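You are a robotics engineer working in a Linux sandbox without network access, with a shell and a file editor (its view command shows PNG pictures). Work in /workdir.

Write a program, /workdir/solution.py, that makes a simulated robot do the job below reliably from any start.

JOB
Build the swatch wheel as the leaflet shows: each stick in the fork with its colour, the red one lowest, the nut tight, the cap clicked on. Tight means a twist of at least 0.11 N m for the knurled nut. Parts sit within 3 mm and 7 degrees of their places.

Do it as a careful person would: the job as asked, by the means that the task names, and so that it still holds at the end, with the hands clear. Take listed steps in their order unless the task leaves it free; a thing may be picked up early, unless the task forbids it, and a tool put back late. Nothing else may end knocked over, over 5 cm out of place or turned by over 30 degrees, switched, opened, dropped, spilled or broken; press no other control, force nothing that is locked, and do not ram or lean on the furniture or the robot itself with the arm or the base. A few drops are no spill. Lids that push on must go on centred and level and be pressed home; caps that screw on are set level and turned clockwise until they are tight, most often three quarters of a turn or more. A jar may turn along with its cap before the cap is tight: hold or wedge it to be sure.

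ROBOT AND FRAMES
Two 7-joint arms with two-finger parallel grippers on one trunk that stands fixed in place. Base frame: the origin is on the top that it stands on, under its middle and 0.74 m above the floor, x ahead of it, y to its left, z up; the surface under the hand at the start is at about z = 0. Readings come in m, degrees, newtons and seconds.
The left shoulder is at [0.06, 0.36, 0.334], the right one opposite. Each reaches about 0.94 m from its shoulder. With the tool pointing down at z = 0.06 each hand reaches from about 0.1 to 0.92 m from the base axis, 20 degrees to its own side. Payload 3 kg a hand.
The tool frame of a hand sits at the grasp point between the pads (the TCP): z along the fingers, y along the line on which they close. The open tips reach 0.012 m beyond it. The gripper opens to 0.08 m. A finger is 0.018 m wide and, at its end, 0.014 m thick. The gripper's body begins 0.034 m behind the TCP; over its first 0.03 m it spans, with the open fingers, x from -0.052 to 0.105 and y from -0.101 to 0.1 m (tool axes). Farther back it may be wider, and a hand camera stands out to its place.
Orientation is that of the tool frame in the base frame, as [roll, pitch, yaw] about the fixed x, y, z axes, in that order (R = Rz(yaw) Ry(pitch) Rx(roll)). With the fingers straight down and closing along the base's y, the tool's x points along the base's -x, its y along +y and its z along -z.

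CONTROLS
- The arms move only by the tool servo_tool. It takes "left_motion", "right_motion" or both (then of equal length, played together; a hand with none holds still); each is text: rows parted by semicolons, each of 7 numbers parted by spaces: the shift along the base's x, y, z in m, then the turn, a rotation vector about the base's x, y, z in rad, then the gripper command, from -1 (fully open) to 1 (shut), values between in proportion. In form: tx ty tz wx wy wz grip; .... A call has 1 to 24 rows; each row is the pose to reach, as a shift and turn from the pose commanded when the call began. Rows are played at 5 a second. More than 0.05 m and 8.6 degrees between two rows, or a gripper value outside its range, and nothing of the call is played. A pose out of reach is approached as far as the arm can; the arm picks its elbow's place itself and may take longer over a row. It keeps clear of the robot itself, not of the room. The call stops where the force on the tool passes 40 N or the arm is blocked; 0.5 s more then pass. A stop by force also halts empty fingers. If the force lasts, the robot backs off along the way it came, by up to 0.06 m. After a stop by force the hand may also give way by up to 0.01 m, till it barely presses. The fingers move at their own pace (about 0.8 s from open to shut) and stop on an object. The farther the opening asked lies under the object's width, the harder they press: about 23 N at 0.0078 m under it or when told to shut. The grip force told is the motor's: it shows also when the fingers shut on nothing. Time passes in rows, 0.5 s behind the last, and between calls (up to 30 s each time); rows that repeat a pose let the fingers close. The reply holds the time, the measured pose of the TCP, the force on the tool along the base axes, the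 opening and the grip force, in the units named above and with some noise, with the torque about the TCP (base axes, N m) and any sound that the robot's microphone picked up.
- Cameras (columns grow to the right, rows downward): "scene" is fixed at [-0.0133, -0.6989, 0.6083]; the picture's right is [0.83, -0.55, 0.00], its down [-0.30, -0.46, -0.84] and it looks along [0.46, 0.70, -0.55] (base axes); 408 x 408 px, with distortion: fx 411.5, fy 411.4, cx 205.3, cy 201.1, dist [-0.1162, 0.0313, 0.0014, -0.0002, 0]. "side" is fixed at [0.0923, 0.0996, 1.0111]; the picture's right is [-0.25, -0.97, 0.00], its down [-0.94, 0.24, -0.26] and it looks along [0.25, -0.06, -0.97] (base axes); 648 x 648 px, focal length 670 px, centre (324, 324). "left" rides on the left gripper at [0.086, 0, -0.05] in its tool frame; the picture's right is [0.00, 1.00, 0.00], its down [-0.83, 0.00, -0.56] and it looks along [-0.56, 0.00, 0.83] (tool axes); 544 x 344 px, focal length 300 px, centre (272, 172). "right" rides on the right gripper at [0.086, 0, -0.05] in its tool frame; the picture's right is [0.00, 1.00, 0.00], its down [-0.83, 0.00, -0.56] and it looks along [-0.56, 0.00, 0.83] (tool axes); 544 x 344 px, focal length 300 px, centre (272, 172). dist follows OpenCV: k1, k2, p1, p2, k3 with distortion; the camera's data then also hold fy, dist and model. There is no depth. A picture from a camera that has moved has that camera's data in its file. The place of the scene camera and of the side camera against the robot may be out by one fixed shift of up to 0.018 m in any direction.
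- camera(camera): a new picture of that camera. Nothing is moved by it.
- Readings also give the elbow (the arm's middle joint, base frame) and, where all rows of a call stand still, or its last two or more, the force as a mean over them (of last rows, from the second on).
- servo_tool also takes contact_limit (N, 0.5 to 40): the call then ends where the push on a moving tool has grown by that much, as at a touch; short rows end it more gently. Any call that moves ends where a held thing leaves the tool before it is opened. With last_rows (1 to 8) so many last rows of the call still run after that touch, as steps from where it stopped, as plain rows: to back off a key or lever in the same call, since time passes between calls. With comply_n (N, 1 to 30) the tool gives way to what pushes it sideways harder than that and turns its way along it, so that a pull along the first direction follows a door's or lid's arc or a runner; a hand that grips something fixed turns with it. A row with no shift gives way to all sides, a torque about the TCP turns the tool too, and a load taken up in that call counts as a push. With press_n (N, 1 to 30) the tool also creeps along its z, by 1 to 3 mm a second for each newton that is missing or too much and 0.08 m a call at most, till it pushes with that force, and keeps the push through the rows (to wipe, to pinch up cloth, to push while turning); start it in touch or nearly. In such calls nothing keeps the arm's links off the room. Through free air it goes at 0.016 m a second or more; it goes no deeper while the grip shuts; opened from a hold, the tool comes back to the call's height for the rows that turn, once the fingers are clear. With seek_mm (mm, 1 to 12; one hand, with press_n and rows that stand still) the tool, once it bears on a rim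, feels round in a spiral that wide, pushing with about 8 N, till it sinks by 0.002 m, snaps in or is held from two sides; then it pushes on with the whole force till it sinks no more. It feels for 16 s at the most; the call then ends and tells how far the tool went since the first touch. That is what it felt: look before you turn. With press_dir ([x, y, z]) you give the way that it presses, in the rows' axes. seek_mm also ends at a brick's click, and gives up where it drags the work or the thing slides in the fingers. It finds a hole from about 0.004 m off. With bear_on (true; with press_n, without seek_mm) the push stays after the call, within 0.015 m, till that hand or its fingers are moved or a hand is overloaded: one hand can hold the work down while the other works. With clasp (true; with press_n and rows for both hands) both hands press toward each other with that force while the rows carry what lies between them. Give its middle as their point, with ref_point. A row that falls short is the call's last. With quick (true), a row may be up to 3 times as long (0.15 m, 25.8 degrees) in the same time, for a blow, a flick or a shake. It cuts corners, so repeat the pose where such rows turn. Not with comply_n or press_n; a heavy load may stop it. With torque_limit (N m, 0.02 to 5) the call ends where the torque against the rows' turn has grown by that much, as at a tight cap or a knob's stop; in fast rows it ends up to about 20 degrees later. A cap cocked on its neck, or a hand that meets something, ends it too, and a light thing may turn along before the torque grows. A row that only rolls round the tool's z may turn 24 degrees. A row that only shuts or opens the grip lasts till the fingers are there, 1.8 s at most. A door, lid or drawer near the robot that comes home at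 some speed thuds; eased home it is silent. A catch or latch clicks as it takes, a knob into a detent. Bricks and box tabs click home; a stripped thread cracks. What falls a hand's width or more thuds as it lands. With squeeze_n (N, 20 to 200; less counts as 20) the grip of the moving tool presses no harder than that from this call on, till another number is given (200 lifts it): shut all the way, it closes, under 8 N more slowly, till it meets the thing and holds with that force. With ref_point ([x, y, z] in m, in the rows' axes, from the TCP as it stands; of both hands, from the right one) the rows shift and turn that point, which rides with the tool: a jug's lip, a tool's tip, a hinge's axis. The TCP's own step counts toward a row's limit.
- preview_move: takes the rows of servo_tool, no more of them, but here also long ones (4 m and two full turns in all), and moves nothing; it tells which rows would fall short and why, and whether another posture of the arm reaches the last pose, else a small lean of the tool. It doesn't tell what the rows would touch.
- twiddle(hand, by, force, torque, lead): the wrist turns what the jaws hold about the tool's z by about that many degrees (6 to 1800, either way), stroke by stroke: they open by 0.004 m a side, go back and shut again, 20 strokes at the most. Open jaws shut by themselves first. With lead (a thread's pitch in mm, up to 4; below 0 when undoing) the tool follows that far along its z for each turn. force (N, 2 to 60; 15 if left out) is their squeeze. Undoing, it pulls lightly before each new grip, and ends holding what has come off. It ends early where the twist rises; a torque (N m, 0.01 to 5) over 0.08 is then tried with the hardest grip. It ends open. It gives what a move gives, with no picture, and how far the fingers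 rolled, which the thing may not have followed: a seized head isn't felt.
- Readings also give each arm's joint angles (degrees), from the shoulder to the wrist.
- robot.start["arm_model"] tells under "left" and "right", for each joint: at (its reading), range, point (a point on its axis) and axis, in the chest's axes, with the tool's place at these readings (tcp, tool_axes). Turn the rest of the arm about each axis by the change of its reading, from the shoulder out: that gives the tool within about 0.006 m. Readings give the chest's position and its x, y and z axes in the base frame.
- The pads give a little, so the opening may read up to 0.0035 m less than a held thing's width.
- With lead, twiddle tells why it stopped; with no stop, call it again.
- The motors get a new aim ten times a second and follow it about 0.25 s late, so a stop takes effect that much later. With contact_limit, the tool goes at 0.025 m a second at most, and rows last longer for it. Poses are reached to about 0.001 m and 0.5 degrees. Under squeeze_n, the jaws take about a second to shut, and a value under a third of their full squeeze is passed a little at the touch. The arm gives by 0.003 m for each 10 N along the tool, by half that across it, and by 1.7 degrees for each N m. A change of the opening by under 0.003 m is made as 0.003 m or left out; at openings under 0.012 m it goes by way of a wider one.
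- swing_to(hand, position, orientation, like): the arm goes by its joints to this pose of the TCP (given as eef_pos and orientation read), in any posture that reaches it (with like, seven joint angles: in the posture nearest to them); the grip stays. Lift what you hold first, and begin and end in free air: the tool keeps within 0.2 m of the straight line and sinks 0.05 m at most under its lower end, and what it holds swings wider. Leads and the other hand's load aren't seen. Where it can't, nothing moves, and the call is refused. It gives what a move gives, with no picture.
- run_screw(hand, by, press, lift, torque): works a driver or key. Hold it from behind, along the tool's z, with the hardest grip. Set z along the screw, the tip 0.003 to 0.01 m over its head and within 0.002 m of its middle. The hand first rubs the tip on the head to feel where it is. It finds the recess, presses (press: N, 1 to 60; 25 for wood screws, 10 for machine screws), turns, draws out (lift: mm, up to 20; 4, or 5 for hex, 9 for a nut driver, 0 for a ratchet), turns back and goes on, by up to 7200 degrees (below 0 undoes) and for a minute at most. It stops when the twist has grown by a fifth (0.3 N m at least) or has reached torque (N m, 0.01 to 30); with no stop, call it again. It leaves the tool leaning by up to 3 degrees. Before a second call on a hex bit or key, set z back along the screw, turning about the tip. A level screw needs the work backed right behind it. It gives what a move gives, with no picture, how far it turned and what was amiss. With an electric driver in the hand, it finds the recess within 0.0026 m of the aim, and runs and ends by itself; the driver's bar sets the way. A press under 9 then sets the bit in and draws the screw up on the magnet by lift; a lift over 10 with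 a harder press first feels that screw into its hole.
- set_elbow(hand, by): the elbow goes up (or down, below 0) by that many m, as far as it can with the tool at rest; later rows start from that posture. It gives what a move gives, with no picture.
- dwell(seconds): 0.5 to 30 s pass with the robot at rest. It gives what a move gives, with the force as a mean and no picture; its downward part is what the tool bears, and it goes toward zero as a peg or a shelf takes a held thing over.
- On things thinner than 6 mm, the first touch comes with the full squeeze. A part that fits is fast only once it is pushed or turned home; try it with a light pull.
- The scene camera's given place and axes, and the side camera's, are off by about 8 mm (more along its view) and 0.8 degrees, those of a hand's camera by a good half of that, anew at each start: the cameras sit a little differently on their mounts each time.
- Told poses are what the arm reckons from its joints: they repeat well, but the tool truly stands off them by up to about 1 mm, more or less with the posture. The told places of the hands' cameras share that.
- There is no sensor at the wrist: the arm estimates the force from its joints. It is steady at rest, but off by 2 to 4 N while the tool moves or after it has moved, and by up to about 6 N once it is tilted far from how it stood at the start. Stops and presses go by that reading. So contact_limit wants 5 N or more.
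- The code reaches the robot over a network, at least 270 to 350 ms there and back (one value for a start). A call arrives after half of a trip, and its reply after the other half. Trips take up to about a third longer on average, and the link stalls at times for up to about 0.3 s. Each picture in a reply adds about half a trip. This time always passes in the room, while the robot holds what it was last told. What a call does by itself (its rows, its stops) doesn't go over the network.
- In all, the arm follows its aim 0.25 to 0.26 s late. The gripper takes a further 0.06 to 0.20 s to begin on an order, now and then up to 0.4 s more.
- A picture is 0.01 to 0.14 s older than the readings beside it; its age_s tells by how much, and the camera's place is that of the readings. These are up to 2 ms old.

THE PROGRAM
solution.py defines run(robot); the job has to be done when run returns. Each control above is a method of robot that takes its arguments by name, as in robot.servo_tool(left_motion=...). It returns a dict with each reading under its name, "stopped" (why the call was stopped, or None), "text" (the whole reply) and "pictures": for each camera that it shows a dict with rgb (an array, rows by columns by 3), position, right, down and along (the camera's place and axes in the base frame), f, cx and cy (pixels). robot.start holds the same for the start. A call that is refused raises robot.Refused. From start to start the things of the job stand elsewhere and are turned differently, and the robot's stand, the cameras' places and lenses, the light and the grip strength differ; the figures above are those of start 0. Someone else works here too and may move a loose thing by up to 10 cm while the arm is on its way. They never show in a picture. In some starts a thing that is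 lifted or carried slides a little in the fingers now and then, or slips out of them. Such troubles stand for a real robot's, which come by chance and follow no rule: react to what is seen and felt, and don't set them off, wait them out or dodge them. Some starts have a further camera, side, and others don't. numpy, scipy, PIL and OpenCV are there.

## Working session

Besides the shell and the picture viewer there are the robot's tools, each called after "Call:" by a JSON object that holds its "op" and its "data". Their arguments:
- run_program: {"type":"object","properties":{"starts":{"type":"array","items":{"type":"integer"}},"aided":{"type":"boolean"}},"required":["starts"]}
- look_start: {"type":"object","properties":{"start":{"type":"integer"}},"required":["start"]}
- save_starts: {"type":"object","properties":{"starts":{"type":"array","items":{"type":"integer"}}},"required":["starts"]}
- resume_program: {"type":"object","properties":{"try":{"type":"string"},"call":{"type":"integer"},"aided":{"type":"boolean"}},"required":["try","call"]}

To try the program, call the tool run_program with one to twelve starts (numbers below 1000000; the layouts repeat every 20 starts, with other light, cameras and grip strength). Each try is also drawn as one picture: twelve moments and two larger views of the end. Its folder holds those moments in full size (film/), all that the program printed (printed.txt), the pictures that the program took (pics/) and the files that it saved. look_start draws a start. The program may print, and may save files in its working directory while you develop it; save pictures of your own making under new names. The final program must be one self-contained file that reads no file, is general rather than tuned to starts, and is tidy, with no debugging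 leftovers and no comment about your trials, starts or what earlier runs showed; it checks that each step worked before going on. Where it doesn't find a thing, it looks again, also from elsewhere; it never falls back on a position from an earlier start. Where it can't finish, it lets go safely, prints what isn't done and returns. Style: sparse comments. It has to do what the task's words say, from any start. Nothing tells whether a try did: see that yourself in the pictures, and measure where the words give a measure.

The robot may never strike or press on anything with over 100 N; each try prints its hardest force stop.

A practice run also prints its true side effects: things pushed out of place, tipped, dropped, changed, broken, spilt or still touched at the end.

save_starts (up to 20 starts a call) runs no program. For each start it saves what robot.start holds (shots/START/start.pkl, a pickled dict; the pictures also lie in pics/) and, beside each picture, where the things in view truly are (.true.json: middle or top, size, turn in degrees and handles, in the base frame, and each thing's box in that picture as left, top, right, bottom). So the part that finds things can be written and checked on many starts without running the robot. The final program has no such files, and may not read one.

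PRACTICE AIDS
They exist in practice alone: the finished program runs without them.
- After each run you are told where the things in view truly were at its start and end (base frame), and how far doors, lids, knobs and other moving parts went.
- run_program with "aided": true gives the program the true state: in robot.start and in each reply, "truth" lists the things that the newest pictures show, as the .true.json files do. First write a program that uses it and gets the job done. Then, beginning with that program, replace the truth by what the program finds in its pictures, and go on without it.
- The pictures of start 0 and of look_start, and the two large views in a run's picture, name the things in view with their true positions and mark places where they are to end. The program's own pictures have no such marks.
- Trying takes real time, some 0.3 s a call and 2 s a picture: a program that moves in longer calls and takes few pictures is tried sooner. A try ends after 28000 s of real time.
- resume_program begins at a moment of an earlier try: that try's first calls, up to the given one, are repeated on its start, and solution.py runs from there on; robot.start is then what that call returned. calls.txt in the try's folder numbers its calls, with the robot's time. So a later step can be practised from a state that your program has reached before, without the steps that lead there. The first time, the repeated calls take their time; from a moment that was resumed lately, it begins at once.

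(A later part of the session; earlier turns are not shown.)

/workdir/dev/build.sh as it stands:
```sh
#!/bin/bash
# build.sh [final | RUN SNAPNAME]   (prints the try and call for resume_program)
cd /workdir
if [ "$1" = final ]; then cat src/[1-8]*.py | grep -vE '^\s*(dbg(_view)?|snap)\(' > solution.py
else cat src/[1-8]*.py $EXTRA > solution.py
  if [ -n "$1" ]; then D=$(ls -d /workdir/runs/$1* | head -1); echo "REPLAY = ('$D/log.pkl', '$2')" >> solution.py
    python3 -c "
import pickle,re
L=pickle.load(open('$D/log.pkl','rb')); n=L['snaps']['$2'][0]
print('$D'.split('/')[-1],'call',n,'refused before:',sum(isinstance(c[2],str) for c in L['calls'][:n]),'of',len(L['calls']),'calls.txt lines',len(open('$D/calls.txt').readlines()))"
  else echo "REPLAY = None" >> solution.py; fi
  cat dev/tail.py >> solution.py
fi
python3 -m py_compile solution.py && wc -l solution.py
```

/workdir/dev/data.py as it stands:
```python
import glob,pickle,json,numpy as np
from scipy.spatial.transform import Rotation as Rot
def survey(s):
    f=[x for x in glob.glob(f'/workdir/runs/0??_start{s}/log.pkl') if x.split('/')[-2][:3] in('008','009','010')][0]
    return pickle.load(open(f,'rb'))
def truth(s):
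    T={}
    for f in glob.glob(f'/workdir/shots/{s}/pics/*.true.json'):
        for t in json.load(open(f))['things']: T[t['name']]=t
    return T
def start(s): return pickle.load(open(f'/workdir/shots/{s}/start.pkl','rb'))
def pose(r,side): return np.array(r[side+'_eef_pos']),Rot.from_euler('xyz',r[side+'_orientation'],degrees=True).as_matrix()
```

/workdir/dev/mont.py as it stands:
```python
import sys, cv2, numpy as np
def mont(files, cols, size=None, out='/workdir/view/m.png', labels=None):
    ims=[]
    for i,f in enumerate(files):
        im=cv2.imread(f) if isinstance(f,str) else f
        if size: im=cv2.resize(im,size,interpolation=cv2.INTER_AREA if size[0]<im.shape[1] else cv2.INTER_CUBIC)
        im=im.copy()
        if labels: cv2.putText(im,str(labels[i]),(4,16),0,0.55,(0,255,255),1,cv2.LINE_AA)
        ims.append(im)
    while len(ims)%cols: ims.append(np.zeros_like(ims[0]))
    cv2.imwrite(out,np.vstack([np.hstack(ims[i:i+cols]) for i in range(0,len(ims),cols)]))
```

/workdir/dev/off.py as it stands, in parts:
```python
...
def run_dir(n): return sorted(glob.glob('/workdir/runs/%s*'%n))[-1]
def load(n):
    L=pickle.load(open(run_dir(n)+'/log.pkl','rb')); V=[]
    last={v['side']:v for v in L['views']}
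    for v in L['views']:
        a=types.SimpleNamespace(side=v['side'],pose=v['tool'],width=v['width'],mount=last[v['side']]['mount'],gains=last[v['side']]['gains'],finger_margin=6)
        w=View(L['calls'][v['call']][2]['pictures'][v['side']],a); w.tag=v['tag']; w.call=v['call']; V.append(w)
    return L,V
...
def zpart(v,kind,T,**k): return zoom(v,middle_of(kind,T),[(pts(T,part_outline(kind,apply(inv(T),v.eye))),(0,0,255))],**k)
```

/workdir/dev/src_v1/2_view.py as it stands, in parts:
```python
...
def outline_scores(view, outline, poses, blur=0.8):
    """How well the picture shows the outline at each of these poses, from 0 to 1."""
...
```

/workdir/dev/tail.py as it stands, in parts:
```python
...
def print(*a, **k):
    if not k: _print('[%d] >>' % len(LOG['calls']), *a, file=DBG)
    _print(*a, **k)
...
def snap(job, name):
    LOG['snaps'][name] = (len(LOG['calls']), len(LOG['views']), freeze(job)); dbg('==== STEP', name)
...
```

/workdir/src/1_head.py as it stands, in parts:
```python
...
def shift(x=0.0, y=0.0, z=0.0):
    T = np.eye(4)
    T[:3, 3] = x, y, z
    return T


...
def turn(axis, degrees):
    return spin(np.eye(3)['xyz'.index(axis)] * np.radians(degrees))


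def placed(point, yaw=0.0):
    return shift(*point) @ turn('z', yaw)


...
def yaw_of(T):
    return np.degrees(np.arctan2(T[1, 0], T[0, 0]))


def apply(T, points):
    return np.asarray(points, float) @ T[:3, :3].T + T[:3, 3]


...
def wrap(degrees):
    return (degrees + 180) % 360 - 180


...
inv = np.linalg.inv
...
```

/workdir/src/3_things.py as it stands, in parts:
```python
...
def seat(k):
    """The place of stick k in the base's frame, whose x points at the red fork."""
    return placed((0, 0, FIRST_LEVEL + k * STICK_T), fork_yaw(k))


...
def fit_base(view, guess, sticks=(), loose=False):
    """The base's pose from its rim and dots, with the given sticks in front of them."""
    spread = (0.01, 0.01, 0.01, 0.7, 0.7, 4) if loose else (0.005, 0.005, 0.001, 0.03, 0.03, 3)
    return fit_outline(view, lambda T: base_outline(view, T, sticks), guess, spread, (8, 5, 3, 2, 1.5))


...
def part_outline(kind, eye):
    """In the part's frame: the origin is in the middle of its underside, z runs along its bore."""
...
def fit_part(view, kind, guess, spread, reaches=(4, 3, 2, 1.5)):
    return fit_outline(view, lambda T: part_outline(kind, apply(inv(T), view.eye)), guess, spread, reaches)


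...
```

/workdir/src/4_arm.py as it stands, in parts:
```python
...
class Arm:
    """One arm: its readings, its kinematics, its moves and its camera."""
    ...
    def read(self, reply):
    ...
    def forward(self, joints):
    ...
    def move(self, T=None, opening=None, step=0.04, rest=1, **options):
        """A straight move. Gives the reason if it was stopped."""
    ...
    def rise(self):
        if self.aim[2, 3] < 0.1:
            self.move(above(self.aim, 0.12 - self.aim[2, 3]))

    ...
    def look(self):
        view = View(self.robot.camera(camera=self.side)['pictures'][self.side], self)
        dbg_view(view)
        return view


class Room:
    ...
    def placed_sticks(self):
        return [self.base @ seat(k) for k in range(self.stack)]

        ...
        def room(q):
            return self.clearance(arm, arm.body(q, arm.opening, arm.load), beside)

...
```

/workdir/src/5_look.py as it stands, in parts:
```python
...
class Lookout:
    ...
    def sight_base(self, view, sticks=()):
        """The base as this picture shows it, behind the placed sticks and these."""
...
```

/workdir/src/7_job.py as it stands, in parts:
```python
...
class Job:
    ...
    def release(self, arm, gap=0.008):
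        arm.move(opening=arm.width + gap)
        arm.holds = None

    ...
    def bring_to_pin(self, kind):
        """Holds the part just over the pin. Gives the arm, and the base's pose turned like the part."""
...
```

View /workdir/view/a.png

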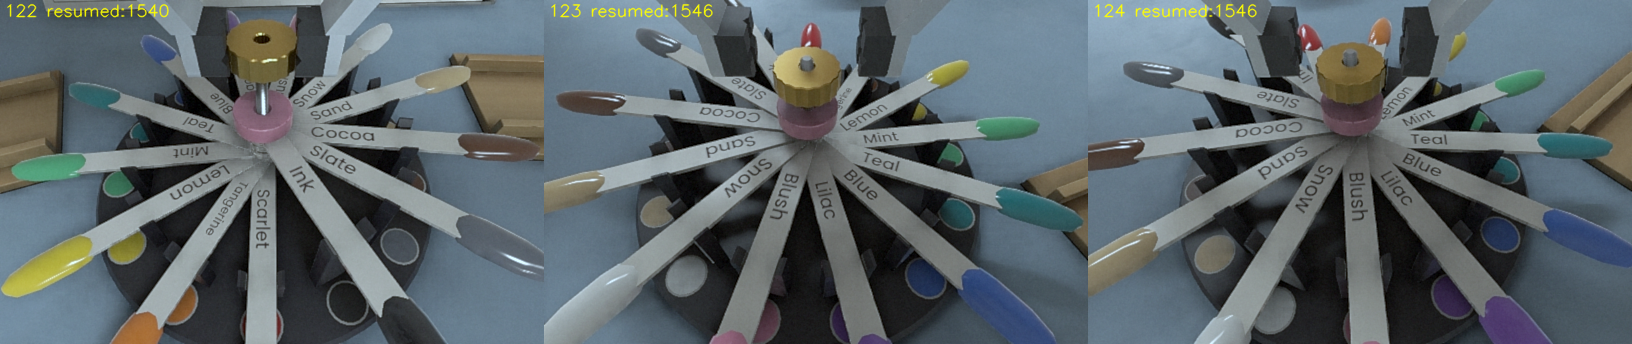

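```bash
cd /workdir/dev; cat > t21.py <<'EOF'
from off import *
run=sys.argv[1]; L,V=load(run)
B0=placed((.3195,0,0),180)
ims=[]
for i in map(int,sys.argv[2:]):
    v=V[i]
    b,sh=fit_base(v,B0,[B0@seat(k) for k in range(13)])
    b,sh=fit_base(v,b,[b@seat(k) for k in range(13)])
    zs=np.arange(.05,.085,.0005); poses=[b@shift(z=z) for z in zs]
    sc=outline_scores(v,part_outline('nut',apply(inv(b@shift(z=.063)),v.eye)),poses)
    T,s2=fit_part(v,'nut',poses[sc.argmax()],(.0003,.0003,.002,.1,.1,.1))
    print(i,'base',b[:3,3]*1e3,'yaw %.2f'%yaw_of(b),'%.2f'%sh,'nut',(inv(b)@T)[:3,3]*1e3,'%.2f'%s2,'tool',(inv(b)@v.tool)[:3,3]*1e3)
    ims.append(zpart(v,'nut',T,size=400,span=.06))
mont(ims,min(4,len(ims)),None,'/workdir/view/a.png')
EOF
python3 t21.py 027 122 123 124
```

```text
122 base [319.31  -0.33   0.02] yaw 179.99 0.97 nut [ 0.09  0.44 77.55] 0.93 tool [ 0.12  0.69 91.28]
123 base [319.43   0.02  -0.47] yaw 179.93 0.84 nut [-0.06 -0.03 63.83] 0.80 tool [ 0.43  0.11 88.07]
124 base [318.59   1.23  -0.48] yaw 179.36 0.89 nut [-0.04  0.2  62.87] 0.74 tool [ 0.79 -0.18 84.98]
```

View /workdir/view/a.png

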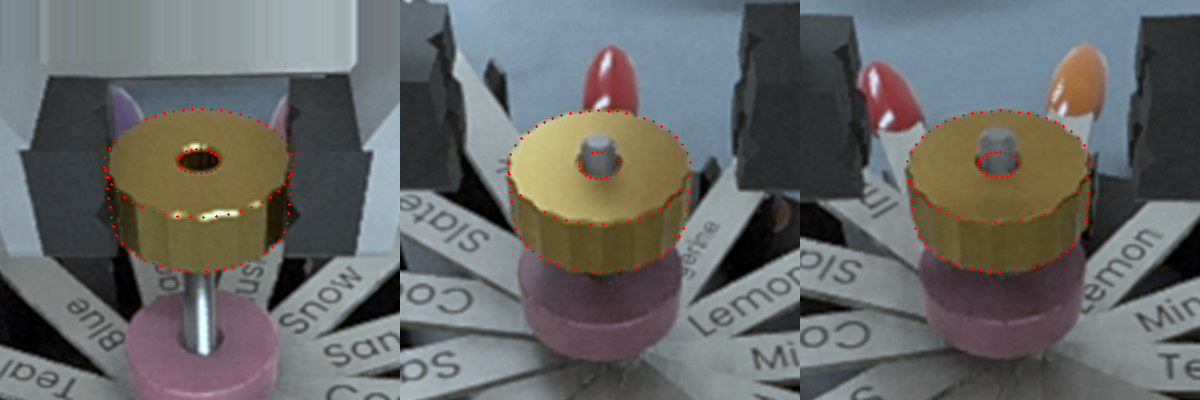

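```bash
cd /workdir; cat > dev/x3.py <<'EOF'


def brief(r, side):
    keep = [l for l in r['text'].split('\n') if not l.startswith(('right_' if side == 'left' else 'left_', 'chest', side + '_elbow', side + '_joint', side + '_gripper_force', side + '_contact'))]
    print(' | '.join(keep).replace(side + '_', ''))


def nut_z(self, arm):
    v = arm.look()
    b = self.lookout.sight_base(v)
    zs = np.arange(.05, .085, .0005); poses = [b @ shift(z=z) for z in zs]
    sc = outline_scores(v, part_outline('nut', apply(inv(b @ shift(z=.063)), v.eye)), poses)
    T, s2 = fit_part(v, 'nut', poses[sc.argmax()], (.0003, .0003, .002, .1, .1, .1))
    print('base', b[:3, 3] * 1e3, '%.2f' % yaw_of(b), 'nut', (inv(b) @ T)[:3, 3] * 1e3, '%.2f' % s2, 'tool', (inv(b) @ v.tool)[:3, 3] * 1e3)
    return b, (inv(b) @ T)[2, 3]


def resumed(self):
    arm, hub = self.tmp
    arm.move(hub @ shift(z=0.06) @ inv(arm.held), contact_limit=6, step=0.004)
    arm.move(press_n=5, seek_mm=2, rest=4)
    brief(arm.reply, arm.side)
    b, z = nut_z(self, arm)
    for k in range(3):
        r = self.robot.twiddle(hand=arm.side, by=1440, force=12, torque=0.16, lead=0.9)
        arm.read(r); arm.aim = arm.pose.copy()
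        brief(r, arm.side)
        b, z = nut_z(self, arm)
        snap(self, 'nut %d' % k)
        if r.get('fingers rolled', 0) < 1400: break
        T = arm.aim.copy(); T[:3, 3] = apply(b, (0, 0, z + 0.014)); arm.move(T)
EOF
EXTRA=dev/x3.py dev/build.sh 026 'nut hover'
```

```text
026_start0 call 453 refused before: 0 of 455 calls.txt lines 455
1635 solution.py
```

Call:
{"op": "resume_program", "data": {"try": "026_start0", "call": 453}}

```text
start 0: the program ran to its end; ended at 767 s after 5 calls; force stops 0; side effects: none; picture: runs/028_start0/film.png
truly, at the start (base frame, m): hub collar middle [0.475, 0.249, 0.006], turned -8.0 degrees; red display stick middle [0.335, 0.25, 0.018], turned 20.0 degrees; orange display stick middle [0.39, -0.196, 0.018], turned -2.0 degrees; yellow display stick middle [0.301, 0.34, 0.018], turned 20.0 degrees; green display stick middle [0.357, 0.19, 0.018], turned 20.0 degrees; teal display stick middle [0.387, -0.26, 0.018], turned -2.0 degrees; blue display stick middle [0.324, 0.28, 0.018], turned 20.0 degrees; purple display stick middle [0.392, -0.164, 0.018], turned -2.0 degrees; pink display stick middle [0.385, -0.324, 0.018], turned -2.0 degrees; white display stick middle [0.346, 0.22, 0.018], turned 20.0 degrees; beige display stick middle [0.389, -0.228, 0.018], turned -2.0 degrees; brown display stick middle [0.313, 0.31, 0.018], turned 20.0 degrees; grey display stick middle [0.368, 0.16, 0.018], turned 20.0 degrees; black display stick middle [0.386, -0.292, 0.018], turned -2.0 degrees; hub washer middle [0.139, 0.234, 0.004], turned 62.0 degrees; knurled nut middle [0.35, -0.38, 0.006], turned -147.0 degrees
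truly, at the end (base frame, m): hub collar middle [0.319, 0.002, 0.018], turned -11.0 degrees; red display stick middle [0.262, 0.003, 0.026], turned 179.0 degrees; orange display stick middle [0.269, 0.029, 0.028], turned 151.0 degrees; yellow display stick middle [0.287, 0.048, 0.03], turned 124.0 degrees; green display stick middle [0.313, 0.058, 0.032], turned 96.0 degrees; teal display stick middle [0.339, 0.054, 0.034], turned 68.0 degrees; blue display stick middle [0.36, 0.039, 0.036], turned 41.0 degrees; purple display stick middle [0.373, 0.015, 0.039], turned 13.0 degrees; pink display stick middle [0.372, -0.011, 0.041], turned -14.0 degrees; white display stick middle [0.36, -0.035, 0.043], turned -42.0 degrees; beige display stick middle [0.337, -0.049, 0.045], turned -70.0 degrees; brown display stick middle [0.311, -0.053, 0.047], turned -97.0 degrees; grey display stick middle [0.286, -0.043, 0.049], turned -126.0 degrees; black display stick middle [0.269, -0.022, 0.051], turned -153.0 degrees; hub washer middle [0.318, 0.002, 0.053], turned 165.0 degrees; knurled nut middle [0.319, 0.002, 0.067], turned -180.0 degrees
time: 702.1 | eef_pos: [0.3187, -0.0003, 0.0778] | orientation: [-179.9, 0.0, 179.9] | mean force: [-0.71, 0.22, 5.05] | ft_torque: [-0.05, -0.04, 0.03] | gripper_width: 0.0238 | left joints allow a turn about the tool's z of: [310.0, -110.0] | the left tool went since the first touch: [-0.0001, 0.0001, 0.0] | stopped in row 5 (left hand): it sank and bears again, or is held from two sides; the commanded pose is now the measured one
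base [319.24  -0.37   0.02] -179.98 nut [ 0.2  -0.11 63.85] 0.70 tool [ 0.54 -0.06 77.78]
time: 766.8 | eef_pos: [0.3178, 0.0028, 0.0727] | orientation: [-179.9, 0.6, -112.4] | mean force: [0.35, 0.31, 0.94] | ft_torque: [-0.16, 0.11, -0.06] | gripper_width: 0.037 | fingers rolled: 1190.0 | strokes: 7
base [317.71   2.53  -0.65] 179.07 nut [ 0.27  0.17 61.22] 0.57 tool [-0.1  -0.26 73.35]
calls 458 views 124 cpu 1
```

```bash
cd /workdir; python3 - <<'EOF'
import pickle
L=pickle.load(open('runs/028_start0/log.pkl','rb'))
r=L['calls'][-2][2]
print({k:v for k,v in r.items() if not k.startswith(('right','chest','text'))})
print(L['calls'][-5][2]['text'][-300:])
EOF
sed -i "s/for k in range(3):/for k in range(5):/; s/if r.get('fingers rolled', 0) < 1400: break/if r['stopped']: break/" dev/x3.py; EXTRA=dev/x3.py dev/build.sh 026 'nut hover'
```

```text
{'stopped': None, 'time': 766.8, 'left_eef_pos': [0.3178, 0.0028, 0.0727], 'left_orientation': [-179.9, 0.6, -112.4], 'left_contact_force': [0.5, 0.3, 1.1], 'left_mean force': [0.35, 0.31, 0.94], 'left_ft_torque': [-0.16, 0.11, -0.06], 'left_gripper_width': 0.037, 'left_gripper_force': 0.1, 'left_joint angles': [-13.3, 31.9, 59.2, 143.3, -57.8, 33.1, -197.6], 'left_elbow': [0.274, 0.338, 0.5799], 'fingers rolled': 1190.0, 'strokes': 7, 'pictures': {}}
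out the tool's z of: [310.0, -110.0]
chest position: [-0.0, -0.0001, 0.334]
chest axes: [[1.0, 0.0, 0.0], [0.0, 1.0, 0.0], [0.0, 0.0, 1.0]]
stopped in row 7 (left hand): the force on the tool changed by as much as was asked; the commanded pose now lies on the row's line, as far along as the tool got
026_start0 call 453 refused before: 0 of 455 calls.txt lines 455
1635 solution.py
```

Call:
{"op": "resume_program", "data": {"try": "026_start0", "call": 453}}

```text
start 0: the program ran to its end; ended at 777 s after 9 calls; force stops 0; side effects: none; picture: runs/029_start0/film.png
truly, at the start (base frame, m): hub collar middle [0.475, 0.249, 0.006], turned -8.0 degrees; red display stick middle [0.335, 0.25, 0.018], turned 20.0 degrees; orange display stick middle [0.39, -0.196, 0.018], turned -2.0 degrees; yellow display stick middle [0.301, 0.34, 0.018], turned 20.0 degrees; green display stick middle [0.357, 0.19, 0.018], turned 20.0 degrees; teal display stick middle [0.387, -0.26, 0.018], turned -2.0 degrees; blue display stick middle [0.324, 0.28, 0.018], turned 20.0 degrees; purple display stick middle [0.392, -0.164, 0.018], turned -2.0 degrees; pink display stick middle [0.385, -0.324, 0.018], turned -2.0 degrees; white display stick middle [0.346, 0.22, 0.018], turned 20.0 degrees; beige display stick middle [0.389, -0.228, 0.018], turned -2.0 degrees; brown display stick middle [0.313, 0.31, 0.018], turned 20.0 degrees; grey display stick middle [0.368, 0.16, 0.018], turned 20.0 degrees; black display stick middle [0.386, -0.292, 0.018], turned -2.0 degrees; hub washer middle [0.139, 0.234, 0.004], turned 62.0 degrees; knurled nut middle [0.35, -0.38, 0.006], turned -147.0 degrees
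truly, at the end (base frame, m): hub collar middle [0.318, 0.003, 0.018], turned -11.0 degrees; red display stick middle [0.261, 0.005, 0.026], turned 179.0 degrees; orange display stick middle [0.268, 0.031, 0.028], turned 151.0 degrees; yellow display stick middle [0.286, 0.05, 0.03], turned 124.0 degrees; green display stick middle [0.312, 0.059, 0.032], turned 96.0 degrees; teal display stick middle [0.338, 0.056, 0.034], turned 68.0 degrees; blue display stick middle [0.359, 0.04, 0.036], turned 41.0 degrees; purple display stick middle [0.372, 0.016, 0.039], turned 13.0 degrees; pink display stick middle [0.371, -0.01, 0.041], turned -15.0 degrees; white display stick middle [0.359, -0.034, 0.043], turned -42.0 degrees; beige display stick middle [0.336, -0.048, 0.045], turned -70.0 degrees; brown display stick middle [0.31, -0.052, 0.047], turned -98.0 degrees; grey display stick middle [0.285, -0.042, 0.049], turned -126.0 degrees; black display stick middle [0.268, -0.021, 0.051], turned -153.0 degrees; hub washer middle [0.317, 0.004, 0.053], turned 164.0 degrees; knurled nut middle [0.318, 0.004, 0.067], turned -179.0 degrees
time: 702.1 | eef_pos: [0.3187, -0.0003, 0.0778] | orientation: [-179.9, 0.0, 179.9] | mean force: [-0.71, 0.22, 5.05] | ft_torque: [-0.05, -0.04, 0.03] | gripper_width: 0.0238 | left joints allow a turn about the tool's z of: [310.0, -110.0] | the left tool went since the first touch: [-0.0001, 0.0001, 0.0] | stopped in row 5 (left hand): it sank and bears again, or is held from two sides; the commanded pose is now the measured one
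base [319.24  -0.37   0.02] -179.98 nut [ 0.2  -0.11 63.85] 0.70 tool [ 0.54 -0.06 77.78]
time: 766.8 | eef_pos: [0.3176, 0.0036, 0.0729] | orientation: [-179.9, 0.7, -111.3] | mean force: [0.31, 0.17, -1.12] | ft_torque: [-0.09, 0.14, -0.11] | gripper_width: 0.037 | fingers rolled: 1190.0 | strokes: 7
Trying again: the base is not where it was
Not finished: the nut slipped out of the fingers
calls 462 views 124 cpu 1
```

```bash
cd /workdir; cat > dev/x3.py <<'EOF'


def brief(r, side):
    keep = [l for l in r['text'].split('\n') if not l.startswith(('right_' if side == 'left' else 'left_', 'chest', side + '_elbow', side + '_joint', side + '_gripper_force', side + '_contact', side + ' joints'))]
    print(' | '.join(keep).replace(side + '_', ''))


def nut_z(self, arm):
    v = arm.look()
    b, sh = fit_base(v, self.room.base, self.room.placed_sticks())
    if sh > .5: self.room.base = placed((*b[:2, 3], 0), yaw_of(b))
    zs = np.arange(.05, .085, .0005); poses = [b @ shift(z=z) for z in zs]
    sc = outline_scores(v, part_outline('nut', apply(inv(b @ shift(z=.063)), v.eye)), poses)
    T, s2 = fit_part(v, 'nut', poses[sc.argmax()], (.0003, .0003, .002, .1, .1, .1))
    print('base', b[:3, 3] * 1e3, '%.2f %.2f' % (yaw_of(b), sh), 'nut', (inv(b) @ T)[:3, 3] * 1e3, '%.2f' % s2, 'tool', (inv(b) @ v.tool)[:3, 3] * 1e3)
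    return b, (inv(b) @ T)[2, 3]


def roll(arm, deg, dz=0, rows=None, **o):
    n = rows or int(np.ceil(abs(deg) / 20)); grip = 1 - arm.opening / .04
    R = [np.r_[0, 0, dz * k / n, 0, 0, -np.radians(deg) * k / n, grip] for k in list(range(1, n + 1)) + [n, n]]
    r = arm.read(arm.robot.servo_tool(**{arm.side + '_motion': '; '.join(' '.join('%.6f' % v for v in row) for row in R)}, **o))
    if r['stopped'] or 'press_n' in o: arm.aim = arm.pose.copy()
    else: arm.aim = shift(*arm.aim[:3, 3]) @ shift(z=dz) @ turn('z', -deg) @ shift(*-arm.aim[:3, 3]) @ arm.aim
    return r


def resumed(self):
    arm, hub = self.tmp
    arm.move(hub @ shift(z=0.06) @ inv(arm.held), contact_limit=6, step=0.004)
    b, z = nut_z(self, arm)
    start = hub @ shift(z=z) @ inv(arm.held)
    for k in range(26):
        t0 = arm.reply[arm.side + '_ft_torque'][2]
        r = roll(arm, 160, -0.0008 * 160 / 360, torque_limit=0.1)
        print(k, 'tq', t0, r[arm.side + '_ft_torque'][2], 'F', arm.force, 'p', arm.pose[:3, 3] * 1e3, 'yaw %.0f' % yaw_of(arm.pose), 'q', arm.joints[[0, 2, 6]], r['stopped'] or '')
        if r['stopped']:
            brief(r, arm.side); nut_z(self, arm); snap(self, 'tight'); break
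        arm.move(opening=0.033)
        roll(arm, -160)
        if k % 5 == 4: nut_z(self, arm)
        arm.move(opening=0)
EOF
EXTRA=dev/x3.py dev/build.sh 026 'nut hover'
```

```text
026_start0 call 453 refused before: 0 of 455 calls.txt lines 455
1646 solution.py
```

Call:
{"op": "resume_program", "data": {"try": "026_start0", "call": 453}}

```text
start 0: the program ran to its end; ended at 710 s after 8 calls; force stops 0; side effects: sw nut is still touched; picture: runs/030_start0/film.png
truly, at the start (base frame, m): hub collar middle [0.475, 0.249, 0.006], turned -8.0 degrees; red display stick middle [0.335, 0.25, 0.018], turned 20.0 degrees; orange display stick middle [0.39, -0.196, 0.018], turned -2.0 degrees; yellow display stick middle [0.301, 0.34, 0.018], turned 20.0 degrees; green display stick middle [0.357, 0.19, 0.018], turned 20.0 degrees; teal display stick middle [0.387, -0.26, 0.018], turned -2.0 degrees; blue display stick middle [0.324, 0.28, 0.018], turned 20.0 degrees; purple display stick middle [0.392, -0.164, 0.018], turned -2.0 degrees; pink display stick middle [0.385, -0.324, 0.018], turned -2.0 degrees; white display stick middle [0.346, 0.22, 0.018], turned 20.0 degrees; beige display stick middle [0.389, -0.228, 0.018], turned -2.0 degrees; brown display stick middle [0.313, 0.31, 0.018], turned 20.0 degrees; grey display stick middle [0.368, 0.16, 0.018], turned 20.0 degrees; black display stick middle [0.386, -0.292, 0.018], turned -2.0 degrees; hub washer middle [0.139, 0.234, 0.004], turned 62.0 degrees; knurled nut middle [0.35, -0.38, 0.006], turned -147.0 degrees
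truly, at the end (base frame, m): hub collar middle [0.32, 0.0, 0.018], turned -10.0 degrees; red display stick middle [0.264, 0.0, 0.026], turned -180.0 degrees; orange display stick middle [0.27, 0.026, 0.028], turned 152.0 degrees; yellow display stick middle [0.288, 0.046, 0.03], turned 125.0 degrees; green display stick middle [0.313, 0.055, 0.032], turned 97.0 degrees; teal display stick middle [0.339, 0.052, 0.034], turned 69.0 degrees; blue display stick middle [0.361, 0.037, 0.036], turned 42.0 degrees; purple display stick middle [0.374, 0.013, 0.039], turned 14.0 degrees; pink display stick middle [0.374, -0.013, 0.041], turned -14.0 degrees; white display stick middle [0.362, -0.037, 0.043], turned -41.0 degrees; beige display stick middle [0.339, -0.052, 0.045], turned -69.0 degrees; brown display stick middle [0.313, -0.056, 0.047], turned -97.0 degrees; grey display stick middle [0.288, -0.046, 0.049], turned -125.0 degrees; black display stick middle [0.271, -0.026, 0.051], turned -152.0 degrees; hub washer middle [0.32, 0.0, 0.053], turned 166.0 degrees; knurled nut middle [0.32, 0.0, 0.07], turned 115.0 degrees
base [319.24  -0.38   0.02] 179.98 0.97 nut [ 0.2  -0.09 63.84] 0.71 tool [ 0.44  0.02 77.78]
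0 tq 0.04 -0.02 F [3.3 4.2 1. ] p [319.5  -0.   77. ] yaw 20 q [ 22.1  28.1 -88.9] 
1 tq -0.08 0.03 F [ 1.9 -1.   2.4] p [319.   -0.1  77.1] yaw 162 q [47.9  5.7 38.5] stopped in row 3 (left hand): the torque grew by the amount asked; the commanded pose is now the measured one
time: 708.9 | eef_pos: [0.319, -0.0001, 0.0771] | orientation: [-180.0, -0.2, 161.7] | ft_torque: [-0.04, 0.06, 0.03] | gripper_width: 0.0251 | stopped in row 3 (left hand): the torque grew by the amount asked; the commanded pose is now the measured one
base [319.19  -0.11  -0.33] -179.92 0.93 nut [ 0.23 -0.14 63.52] 0.74 tool [ 0.19 -0.01 77.43]
calls 461 views 124 cpu 1
```

```bash
cd /workdir; sed -i "s/torque_limit=0.1)/torque_limit=0.22)/; s/        if r\['stopped'\]:/        if k >= 13: snap(self, 'stroke %d' % k)\n        if r['stopped']:/; s/if k % 5 == 4: nut_z/if k % 5 == 4 or k > 14: nut_z/" dev/x3.py; EXTRA=dev/x3.py dev/build.sh 026 'nut hover'
```

```text
026_start0 call 453 refused before: 0 of 455 calls.txt lines 455
1647 solution.py
```

Call:
{"op": "resume_program", "data": {"try": "026_start0", "call": 453}}

```text
start 0: the program ran to its end; ended at 729 s after 16 calls; force stops 0; side effects: sw nut is still touched; picture: runs/031_start0/film.png
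truly, at the start (base frame, m): hub collar middle [0.475, 0.249, 0.006], turned -8.0 degrees; red display stick middle [0.335, 0.25, 0.018], turned 20.0 degrees; orange display stick middle [0.39, -0.196, 0.018], turned -2.0 degrees; yellow display stick middle [0.301, 0.34, 0.018], turned 20.0 degrees; green display stick middle [0.357, 0.19, 0.018], turned 20.0 degrees; teal display stick middle [0.387, -0.26, 0.018], turned -2.0 degrees; blue display stick middle [0.324, 0.28, 0.018], turned 20.0 degrees; purple display stick middle [0.392, -0.164, 0.018], turned -2.0 degrees; pink display stick middle [0.385, -0.324, 0.018], turned -2.0 degrees; white display stick middle [0.346, 0.22, 0.018], turned 20.0 degrees; beige display stick middle [0.389, -0.228, 0.018], turned -2.0 degrees; brown display stick middle [0.313, 0.31, 0.018], turned 20.0 degrees; grey display stick middle [0.368, 0.16, 0.018], turned 20.0 degrees; black display stick middle [0.386, -0.292, 0.018], turned -2.0 degrees; hub washer middle [0.139, 0.234, 0.004], turned 62.0 degrees; knurled nut middle [0.35, -0.38, 0.006], turned -147.0 degrees
truly, at the end (base frame, m): red display stick middle [0.263, 0.0, 0.026], turned -180.0 degrees; orange display stick middle [0.27, 0.026, 0.028], turned 152.0 degrees; yellow display stick middle [0.288, 0.046, 0.03], turned 125.0 degrees; green display stick middle [0.313, 0.055, 0.032], turned 97.0 degrees; teal display stick middle [0.339, 0.052, 0.034], turned 69.0 degrees; blue display stick middle [0.361, 0.037, 0.036], turned 42.0 degrees; purple display stick middle [0.374, 0.013, 0.039], turned 14.0 degrees; pink display stick middle [0.374, -0.013, 0.041], turned -14.0 degrees; white display stick middle [0.362, -0.037, 0.043], turned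 -41.0 degrees; beige display stick middle [0.339, -0.052, 0.045], turned -69.0 degrees; brown display stick middle [0.313, -0.056, 0.047], turned -97.0 degrees; grey display stick middle [0.288, -0.046, 0.049], turned -125.0 degrees; black display stick middle [0.271, -0.026, 0.051], turned -152.0 degrees; hub washer middle [0.32, 0.0, 0.053], turned 166.0 degrees; knurled nut middle [0.32, 0.0, 0.069], turned 53.0 degrees; post cap middle [0.528, -0.385, 0.01], turned 148.0 degrees
base [319.24  -0.38   0.02] 179.98 0.97 nut [ 0.2  -0.09 63.84] 0.71 tool [ 0.44  0.02 77.78]
0 tq 0.04 -0.04 F [3.2 4.3 1.5] p [319.5  -0.   77. ] yaw 20 q [ 22.1  28.1 -88.9] 
1 tq -0.08 -0.05 F [1.8 2.8 1.3] p [319.   -0.   76.8] yaw 20 q [ 21.9  28.4 -88.8] 
2 tq 0.02 -0.14 F [1.7 2.5 1.5] p [319.   -0.   76.2] yaw 20 q [ 21.6  28.6 -88.8] 
3 tq -0.15 0.05 F [0.1 0.5 0.4] p [318.7  -0.5  76. ] yaw 55 q [ 29.   22.2 -57.6] stopped in row 8 (left hand): the torque grew by the amount asked; the commanded pose is now the measured one
time: 728.2 | eef_pos: [0.3187, -0.0005, 0.076] | orientation: [179.7, -0.2, 54.7] | ft_torque: [-0.03, 0.09, 0.05] | gripper_width: 0.0251 | stopped in row 8 (left hand): the torque grew by the amount asked; the commanded pose is now the measured one
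base [319.17  -0.19  -0.26] 179.97 0.83 nut [-0.15 -0.14 62.51] 0.65 tool [ 0.48  0.31 76.26]
calls 469 views 124 cpu 1
```

```bash
cd /workdir; python3 - <<'EOF'
s=open('dev/x3.py').read()
s=s[:s.index('def resumed')]+'''def resumed(self):
    arm, hub = self.tmp
    arm.move(hub @ shift(z=0.06) @ inv(arm.held), contact_limit=6, step=0.004)
    b, z = nut_z(self, arm)
    start = hub @ shift(z=z) @ inv(arm.held)
    for k in range(26):
        t0 = arm.reply[arm.side + '_ft_torque'][2]
        r = roll(arm, 160, -0.0008 * 160 / 360, torque_limit=0.35)
        t1, F, yaw = r[arm.side + '_ft_torque'][2], arm.force, yaw_of(arm.pose)
        arm.move(opening=0.033)
        print(k, 'tq', t0, t1, arm.reply[arm.side + '_ft_torque'][2], 'F', F, 'z %.1f' % (arm.pose[2, 3] * 1e3), 'yaw %.0f' % yaw, (r['stopped'] or '')[:20], [v for n, v in r.items() if 'sound' in n or 'hear' in n])
        roll(arm, (yaw_of(arm.aim) - yaw_of(start)) % 360 - 360)
        arm.move(shift(z=-0.0008 * 160 / 360 * (k + 1)) @ start)
        if k % 5 == 4 or k > 11:
            b, z = nut_z(self, arm); snap(self, 'stroke %d' % k)
            if r['stopped'] or abs(wrap(yaw_of(b) - 180)) > 5: break
        arm.move(opening=0)
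'''
open('dev/x3.py','w').write(s)
EOF
EXTRA=dev/x3.py dev/build.sh 026 'nut hover'
```

```text
026_start0 call 453 refused before: 0 of 455 calls.txt lines 455
1648 solution.py
```

Call:
{"op": "resume_program", "data": {"try": "026_start0", "call": 453}}

```text
start 0: the program ran to its end; ended at 858 s after 87 calls; force stops 0; side effects: none; picture: runs/032_start0/film.png
truly, at the start (base frame, m): hub collar middle [0.475, 0.249, 0.006], turned -8.0 degrees; red display stick middle [0.335, 0.25, 0.018], turned 20.0 degrees; orange display stick middle [0.39, -0.196, 0.018], turned -2.0 degrees; yellow display stick middle [0.301, 0.34, 0.018], turned 20.0 degrees; green display stick middle [0.357, 0.19, 0.018], turned 20.0 degrees; teal display stick middle [0.387, -0.26, 0.018], turned -2.0 degrees; blue display stick middle [0.324, 0.28, 0.018], turned 20.0 degrees; purple display stick middle [0.392, -0.164, 0.018], turned -2.0 degrees; pink display stick middle [0.385, -0.324, 0.018], turned -2.0 degrees; white display stick middle [0.346, 0.22, 0.018], turned 20.0 degrees; beige display stick middle [0.389, -0.228, 0.018], turned -2.0 degrees; brown display stick middle [0.313, 0.31, 0.018], turned 20.0 degrees; grey display stick middle [0.368, 0.16, 0.018], turned 20.0 degrees; black display stick middle [0.386, -0.292, 0.018], turned -2.0 degrees; hub washer middle [0.139, 0.234, 0.004], turned 62.0 degrees; knurled nut middle [0.35, -0.38, 0.006], turned -147.0 degrees
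truly, at the end (base frame, m): hub collar middle [0.32, 0.0, 0.018], turned -11.0 degrees; red display stick middle [0.264, 0.001, 0.026], turned 179.0 degrees; orange display stick middle [0.271, 0.026, 0.028], turned 151.0 degrees; yellow display stick middle [0.288, 0.046, 0.03], turned 124.0 degrees; green display stick middle [0.314, 0.055, 0.032], turned 96.0 degrees; teal display stick middle [0.34, 0.052, 0.034], turned 68.0 degrees; blue display stick middle [0.361, 0.036, 0.036], turned 41.0 degrees; purple display stick middle [0.374, 0.012, 0.039], turned 13.0 degrees; pink display stick middle [0.373, -0.014, 0.041], turned -14.0 degrees; white display stick middle [0.361, -0.037, 0.043], turned -42.0 degrees; beige display stick middle [0.339, -0.052, 0.045], turned -70.0 degrees; brown display stick middle [0.312, -0.056, 0.047], turned -97.0 degrees; grey display stick middle [0.287, -0.045, 0.049], turned -126.0 degrees; black display stick middle [0.27, -0.025, 0.051], turned -153.0 degrees; hub washer middle [0.32, 0.0, 0.053], turned 165.0 degrees; knurled nut middle [0.32, 0.0, 0.065], turned -67.0 degrees
base [319.24  -0.38   0.02] 179.98 0.97 nut [ 0.2  -0.09 63.84] 0.71 tool [ 0.44  0.02 77.78]
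0 tq 0.04 -0.04 -0.03 F [3.2 4.3 1.5] z 77.0 yaw 20  []
1 tq -0.09 -0.02 0.01 F [-0.4  0.6 -0.8] z 76.8 yaw 20  []
2 tq -0.04 -0.1 -0.08 F [1.2 1.8 0.6] z 76.4 yaw 20  []
3 tq 0.01 -0.1 -0.08 F [2.  2.2 0.1] z 76.1 yaw 20  []
4 tq -0.07 -0.08 -0.05 F [2.  2.9 2.1] z 74.9 yaw 20  []
base [318.93  -0.09  -0.33] 179.95 0.93 nut [ 0.24 -0.16 62.18] 0.69 tool [-0.17 -0.08 75.33]
5 tq -0.16 -0.11 -0.08 F [ 0.9  2.2 -0.1] z 74.5 yaw 20  []
6 tq -0.04 -0.14 -0.12 F [1.1 2.  0.7] z 74.5 yaw 20  []
7 tq -0.1 -0.11 -0.11 F [0.3 1.  0.8] z 74.3 yaw 20  []
8 tq 0.04 0.0 0.02 F [1.2 2.8 1.6] z 73.8 yaw 20  []
9 tq -0.11 -0.04 -0.02 F [0.5 1.9 0.4] z 73.4 yaw 20  []
base [318.78  -0.21  -0.26] 179.98 0.96 nut [ 0.18 -0.13 60.33] 0.62 tool [-0.12 -0.1  73.26]
10 tq -0.08 -0.08 -0.1 F [-0.7  0.1 -1.5] z 72.9 yaw 20  []
11 tq -0.11 -0.06 -0.11 F [-2.9  2.   1.2] z 72.6 yaw 19  []
12 tq -0.02 -0.14 -0.11 F [ 1.2  1.8 -0.5] z 72.4 yaw 20  []
base [318.65  -0.18  -0.08] 179.98 0.93 nut [ 0.17 -0.15 59.27] 0.58 tool [-0.25 -0.07 72.18]
13 tq -0.01 -0.08 -0.1 F [-2.5  1.   2.7] z 72.2 yaw 19  []
base [318.64  -0.12  -0.  ] 179.92 0.95 nut [ 0.2  -0.11 59.08] 0.60 tool [-0.46 -0.01 71.7 ]
14 tq 0.01 -0.09 -0.09 F [-0.4  3.5 -0.4] z 71.7 yaw 20  []
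base [318.7    0.12   0.05] 179.16 0.96 nut [ 0.25 -0.14 59.08] 0.65 tool [-0.3   0.02 71.45]
15 tq -0.08 -0.14 -0.21 F [-2.2  1.1  0.4] z 71.5 yaw 173 stopped in row 2 (le []
base [318.91   0.08   0.03] 179.05 0.94 nut [ 0.19 -0.06 59.04] 0.63 tool [-0.09 -0.02 71.47]
calls 540 views 129 cpu 1
```

```bash
cd /workdir; python3 - <<'EOF'
import pickle,collections
L=pickle.load(open('runs/032_start0/log.pkl','rb'))
keys=collections.Counter(k for c in L['calls'] if isinstance(c[2],dict) for k in c[2])
print([ (k,n) for k,n in keys.items() if n<300])
for i,c in enumerate(L['calls']):
    if isinstance(c[2],dict):
        for l in c[2]['text'].split('\n'):
            if any(w in l for w in ('sound','hear','click','thud','crack','microph')): print(i,l)
s=open('dev/x3.py').read()
s=s[:s.index('def resumed')]+'''def resumed(self):
    arm, hub = self.tmp
    arm.move(opening=0)
    for k in range(8):
        y0 = yaw_of(arm.pose); t0 = arm.reply[arm.side + '_ft_torque'][2]
        r = roll(arm, 20, rows=5, torque_limit=0.15)
        print(k, 'turned %.1f' % wrap(y0 - yaw_of(arm.pose)), 'tq', t0, r[arm.side + '_ft_torque'][2], 'w', arm.width, (r['stopped'] or '')[:20], r.get('sounds'))
    arm.move(opening=0.033); roll(arm, (yaw_of(arm.aim) - 180) % 360 - 360); nut_z(self, arm); arm.move(opening=0)
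    for lim in (.15, .15, .2, .2, .25, .25, .3, .3, .4):
        y0 = yaw_of(arm.pose); t0 = arm.reply[arm.side + '_ft_torque'][2]
        r = roll(arm, 20, rows=10, torque_limit=lim)
        print(lim, 'turned %.1f' % wrap(y0 - yaw_of(arm.pose)), 'tq', t0, r[arm.side + '_ft_torque'][2], 'w', arm.width, (r['stopped'] or '')[:20], r.get('sounds'))
    arm.move(opening=0.033); roll(arm, (yaw_of(arm.aim) - 180) % 360 - 360); nut_z(self, arm)
    r = self.robot.twiddle(hand=arm.side, by=120, force=15, torque=0.16, lead=0.8)
    arm.read(r); arm.aim = arm.pose.copy(); brief(r, arm.side); nut_z(self, arm)
'''
open('dev/x3.py','w').write(s)
EOF
EXTRA=dev/x3.py dev/build.sh 032 'stroke 12'
```

```text
[("left joints allow a turn about the tool's z of", 197), ("right joints allow a turn about the tool's z of", 133), ('left_mean force', 185), ('right_mean force', 185), ('taken', 129), ('the left forearm leant on something, up to 12 N', 1), ('the left forearm leant on something, up to 11 N', 1), ('the left forearm leant on something, up to 9 N', 1), ('stopped in row 7 (left hand)', 1), ('stopped in row 2 (left hand)', 1)]
032_start0 call 522 refused before: 0 of 540 calls.txt lines 540
1646 solution.py
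```

Call:
{"op": "resume_program", "data": {"try": "032_start0", "call": 522}}

```text
start 0: the program ran to its end; ended at 896 s after 27 calls; force stops 0; side effects: none; picture: runs/033_start0/film.png
truly, at the start (base frame, m): hub collar middle [0.475, 0.249, 0.006], turned -8.0 degrees; red display stick middle [0.335, 0.25, 0.018], turned 20.0 degrees; orange display stick middle [0.39, -0.196, 0.018], turned -2.0 degrees; yellow display stick middle [0.301, 0.34, 0.018], turned 20.0 degrees; green display stick middle [0.357, 0.19, 0.018], turned 20.0 degrees; teal display stick middle [0.387, -0.26, 0.018], turned -2.0 degrees; blue display stick middle [0.324, 0.28, 0.018], turned 20.0 degrees; purple display stick middle [0.392, -0.164, 0.018], turned -2.0 degrees; pink display stick middle [0.385, -0.324, 0.018], turned -2.0 degrees; white display stick middle [0.346, 0.22, 0.018], turned 20.0 degrees; beige display stick middle [0.389, -0.228, 0.018], turned -2.0 degrees; brown display stick middle [0.313, 0.31, 0.018], turned 20.0 degrees; grey display stick middle [0.368, 0.16, 0.018], turned 20.0 degrees; black display stick middle [0.386, -0.292, 0.018], turned -2.0 degrees; hub washer middle [0.139, 0.234, 0.004], turned 62.0 degrees; knurled nut middle [0.35, -0.38, 0.006], turned -147.0 degrees
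truly, at the end (base frame, m): hub collar middle [0.32, 0.0, 0.018], turned -10.0 degrees; red display stick middle [0.263, 0.0, 0.026], turned 180.0 degrees; orange display stick middle [0.27, 0.026, 0.028], turned 152.0 degrees; yellow display stick middle [0.287, 0.046, 0.03], turned 125.0 degrees; green display stick middle [0.313, 0.055, 0.032], turned 97.0 degrees; teal display stick middle [0.339, 0.052, 0.034], turned 69.0 degrees; blue display stick middle [0.361, 0.037, 0.036], turned 42.0 degrees; purple display stick middle [0.374, 0.013, 0.039], turned 14.0 degrees; pink display stick middle [0.373, -0.013, 0.041], turned -14.0 degrees; white display stick middle [0.362, -0.037, 0.043], turned -41.0 degrees; beige display stick middle [0.339, -0.051, 0.045], turned -69.0 degrees; brown display stick middle [0.313, -0.056, 0.047], turned -97.0 degrees; grey display stick middle [0.288, -0.046, 0.049], turned -125.0 degrees; black display stick middle [0.271, -0.025, 0.051], turned -152.0 degrees; hub washer middle [0.319, 0.0, 0.053], turned 165.0 degrees; knurled nut middle [0.319, 0.0, 0.065], turned -67.0 degrees
0 turned 19.7 tq -0.01 0.04 w 0.0251  None
1 turned 20.2 tq 0.04 -0.1 w 0.0251  None
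2 turned 20.0 tq -0.1 -0.02 w 0.0251  None
3 turned 20.0 tq -0.02 -0.14 w 0.0251  None
4 turned 17.1 tq -0.14 -0.23 w 0.0251 stopped in row 5 (le None
5 turned 6.7 tq -0.23 -0.21 w 0.0251 stopped in row 3 (le None
6 turned 18.9 tq -0.21 -0.19 w 0.0238 stopped in row 7 (le None
7 turned 4.6 tq -0.19 -0.27 w 0.0238 stopped in row 3 (le None
base [318.66  -0.4   -0.09] -179.91 0.95 nut [ 0.21 -0.27 59.06] 0.65 tool [ 0.26  0.21 71.99]
0.15 turned 19.7 tq 0.01 0.02 w 0.0251  None
0.15 turned 20.7 tq 0.02 -0.26 w 0.0241  None
0.2 turned 4.9 tq -0.26 -0.23 w 0.0238 stopped in row 5 (le None
0.2 turned 0.5 tq -0.23 -0.15 w 0.0238 stopped in row 3 (le None
0.25 turned 0.6 tq -0.15 -0.11 w 0.0238 stopped in row 2 (le None
0.25 turned 0.4 tq -0.11 -0.01 w 0.0238 stopped in row 2 (le None
0.3 turned 19.8 tq -0.01 0.04 w 0.0251  None
0.3 turned 20.5 tq 0.04 -0.18 w 0.0238  None
0.4 turned 19.4 tq -0.18 0.02 w 0.0251  None
base [319.    -0.46  -0.24] 179.98 0.95 nut [ 0.22 -0.17 59.03] 0.57 tool [-0.1  -0.45 72.54]
time: 895.0 | eef_pos: [0.3189, 0.0001, 0.0725] | orientation: [-179.9, -0.2, 179.3] | mean force: [-0.07, 0.63, 1.77] | ft_torque: [-0.12, 0.11, -0.11] | gripper_width: 0.0376 | fingers rolled: 1.0 | strokes: 2 | stopped: the twist at the wrist rose to the torque asked for
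base [318.68  -0.     0.02] 179.94 0.94 nut [ 0.25 -0.19 59.12] 0.58 tool [-0.22 -0.09 72.48]
calls 549 views 129 cpu 1
```

```bash
cd /workdir; python3 - <<'EOF'
import pickle,collections
L=pickle.load(open('runs/032_start0/log.pkl','rb'))
for i,c in enumerate(L['calls']):
    if isinstance(c[2],dict):
        for l in c[2]['text'].split('\n'):
            if 'leant' in l: print(i,c[0],l,c[2]['left_eef_pos'],c[2]['left_orientation'],c[2]['left_joint angles'],c[2]['left_elbow'], 'prev',L['calls'][i-1][2].get('left_eef_pos'))
EOF
```

```text
108 servo_tool the left forearm leant on something, up to 12 N [0.5346, -0.3861, 0.0215] [-180.0, -48.3, -45.1] [66.2, 87.6, -21.0, 42.0, -0.9, 6.1, -150.3] [0.216, 0.08, 0.27] prev [0.5288, -0.3791, 0.027]
109 servo_tool the left forearm leant on something, up to 11 N [0.5352, -0.3855, 0.0198] [179.8, -48.0, -44.9] [65.9, 87.8, -20.5, 41.6, -0.9, 6.4, -150.7] [0.2169, 0.0812, 0.269] prev [0.5346, -0.3861, 0.0215]
110 servo_tool the left forearm leant on something, up to 9 N [0.4869, -0.336, 0.1169] [179.8, -47.8, -45.0] [76.4, 57.6, -23.5, 87.2, -4.4, -7.4, -149.1] [0.164, 0.0689, 0.4399] prev [0.5352, -0.3855, 0.0198]
```

```bash
cd /workdir; python3 - <<'EOF'
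s=open('dev/x3.py').read()
s=s[:s.index('def resumed')]+'''def cap_z(self, arm):
    v = arm.look()
    b, sh = fit_base(v, self.room.base, self.room.placed_sticks())
    zs = np.arange(.06, .09, .0005); poses = [b @ shift(z=z) for z in zs]
    sc = outline_scores(v, part_outline('cap', apply(inv(b @ shift(z=.073)), v.eye)), poses)
    T, s2 = fit_part(v, 'cap', poses[sc.argmax()], (.0003, .0003, .002, .1, .1, .1))
    print('base', b[:3, 3] * 1e3, '%.2f %.2f' % (yaw_of(b), sh), 'cap', (inv(b) @ T)[:3, 3] * 1e3, '%.2f' % s2, 'tool', (inv(b) @ v.tool)[:3, 3] * 1e3)


def resumed(self):
    arm, hub = self.tmp
    arm.holds = None
    arm.rise()
    arm, hub = self.bring_to_pin('cap')
    self.tmp = arm, hub
    snap(self, 'cap hover')
    arm.move(hub @ shift(z=0.068) @ inv(arm.held), contact_limit=6, step=0.003)
    brief(arm.reply, arm.side); cap_z(self, arm)
    for f in (8, 15, 25):
        arm.move(press_n=f, rest=8)
        brief(arm.reply, arm.side); cap_z(self, arm)
    self.release(arm)
    arm.move(shift(z=0.125 - arm.aim[2, 3]) @ arm.aim)
    cap_z(self, arm)
'''
open('dev/x3.py','w').write(s)
EOF
EXTRA=dev/x3.py dev/build.sh 032 'stroke 15'; cd dev; python3 - <<'EOF'
from off import *
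L=pickle.load(open(run_dir('026')+'/log.pkl','rb'))
rb=types.SimpleNamespace(start=L['start']); a=Arm(rb,'left')
for i in (107,108,109,110):
    q=np.array(L['calls'][i][2]['left_joint angles']); T,p,ax=a.forward(q); print(i,T[:3,3]*1e3); print(p[2:]*1e3, ax[5])
EOF
```

```text
032_start0 call 540 refused before: 0 of 540 calls.txt lines 540
1655 solution.py
107 [ 529.2  -379.87   28.13]
[[ 176.39   68.92  375.24]
 [ 207.93   70.79  299.06]
 [ 414.95 -204.08  109.61]
 [ 414.95 -204.08  109.61]
 [ 476.52 -327.32   94.94]] [0.85 0.38 0.37]
108 [ 534.41 -386.37   21.31]
[[ 187.45   70.94  347.22]
 [ 215.8    79.97  270.29]
 [ 420.37 -210.11  102.06]
 [ 420.37 -210.11  102.06]
 [ 481.74 -333.5    87.88]] [0.85 0.38 0.37]
109 [ 534.82 -385.84   19.74]
[[ 188.98   71.57  346.12]
 [ 216.56   80.71  268.92]
 [ 420.72 -209.93  101.16]
 [ 420.72 -209.93  101.16]
 [ 482.5  -333.08   86.67]] [0.85 0.38 0.36]
110 [ 487.07 -336.63  117.03]
[[ 122.76  100.49  503.36]
 [ 164.27   68.88  439.48]
 [ 375.33 -159.84  199.81]
 [ 375.33 -159.84  199.81]
 [ 434.85 -283.95  184.1 ]] [0.85 0.36 0.38]
```

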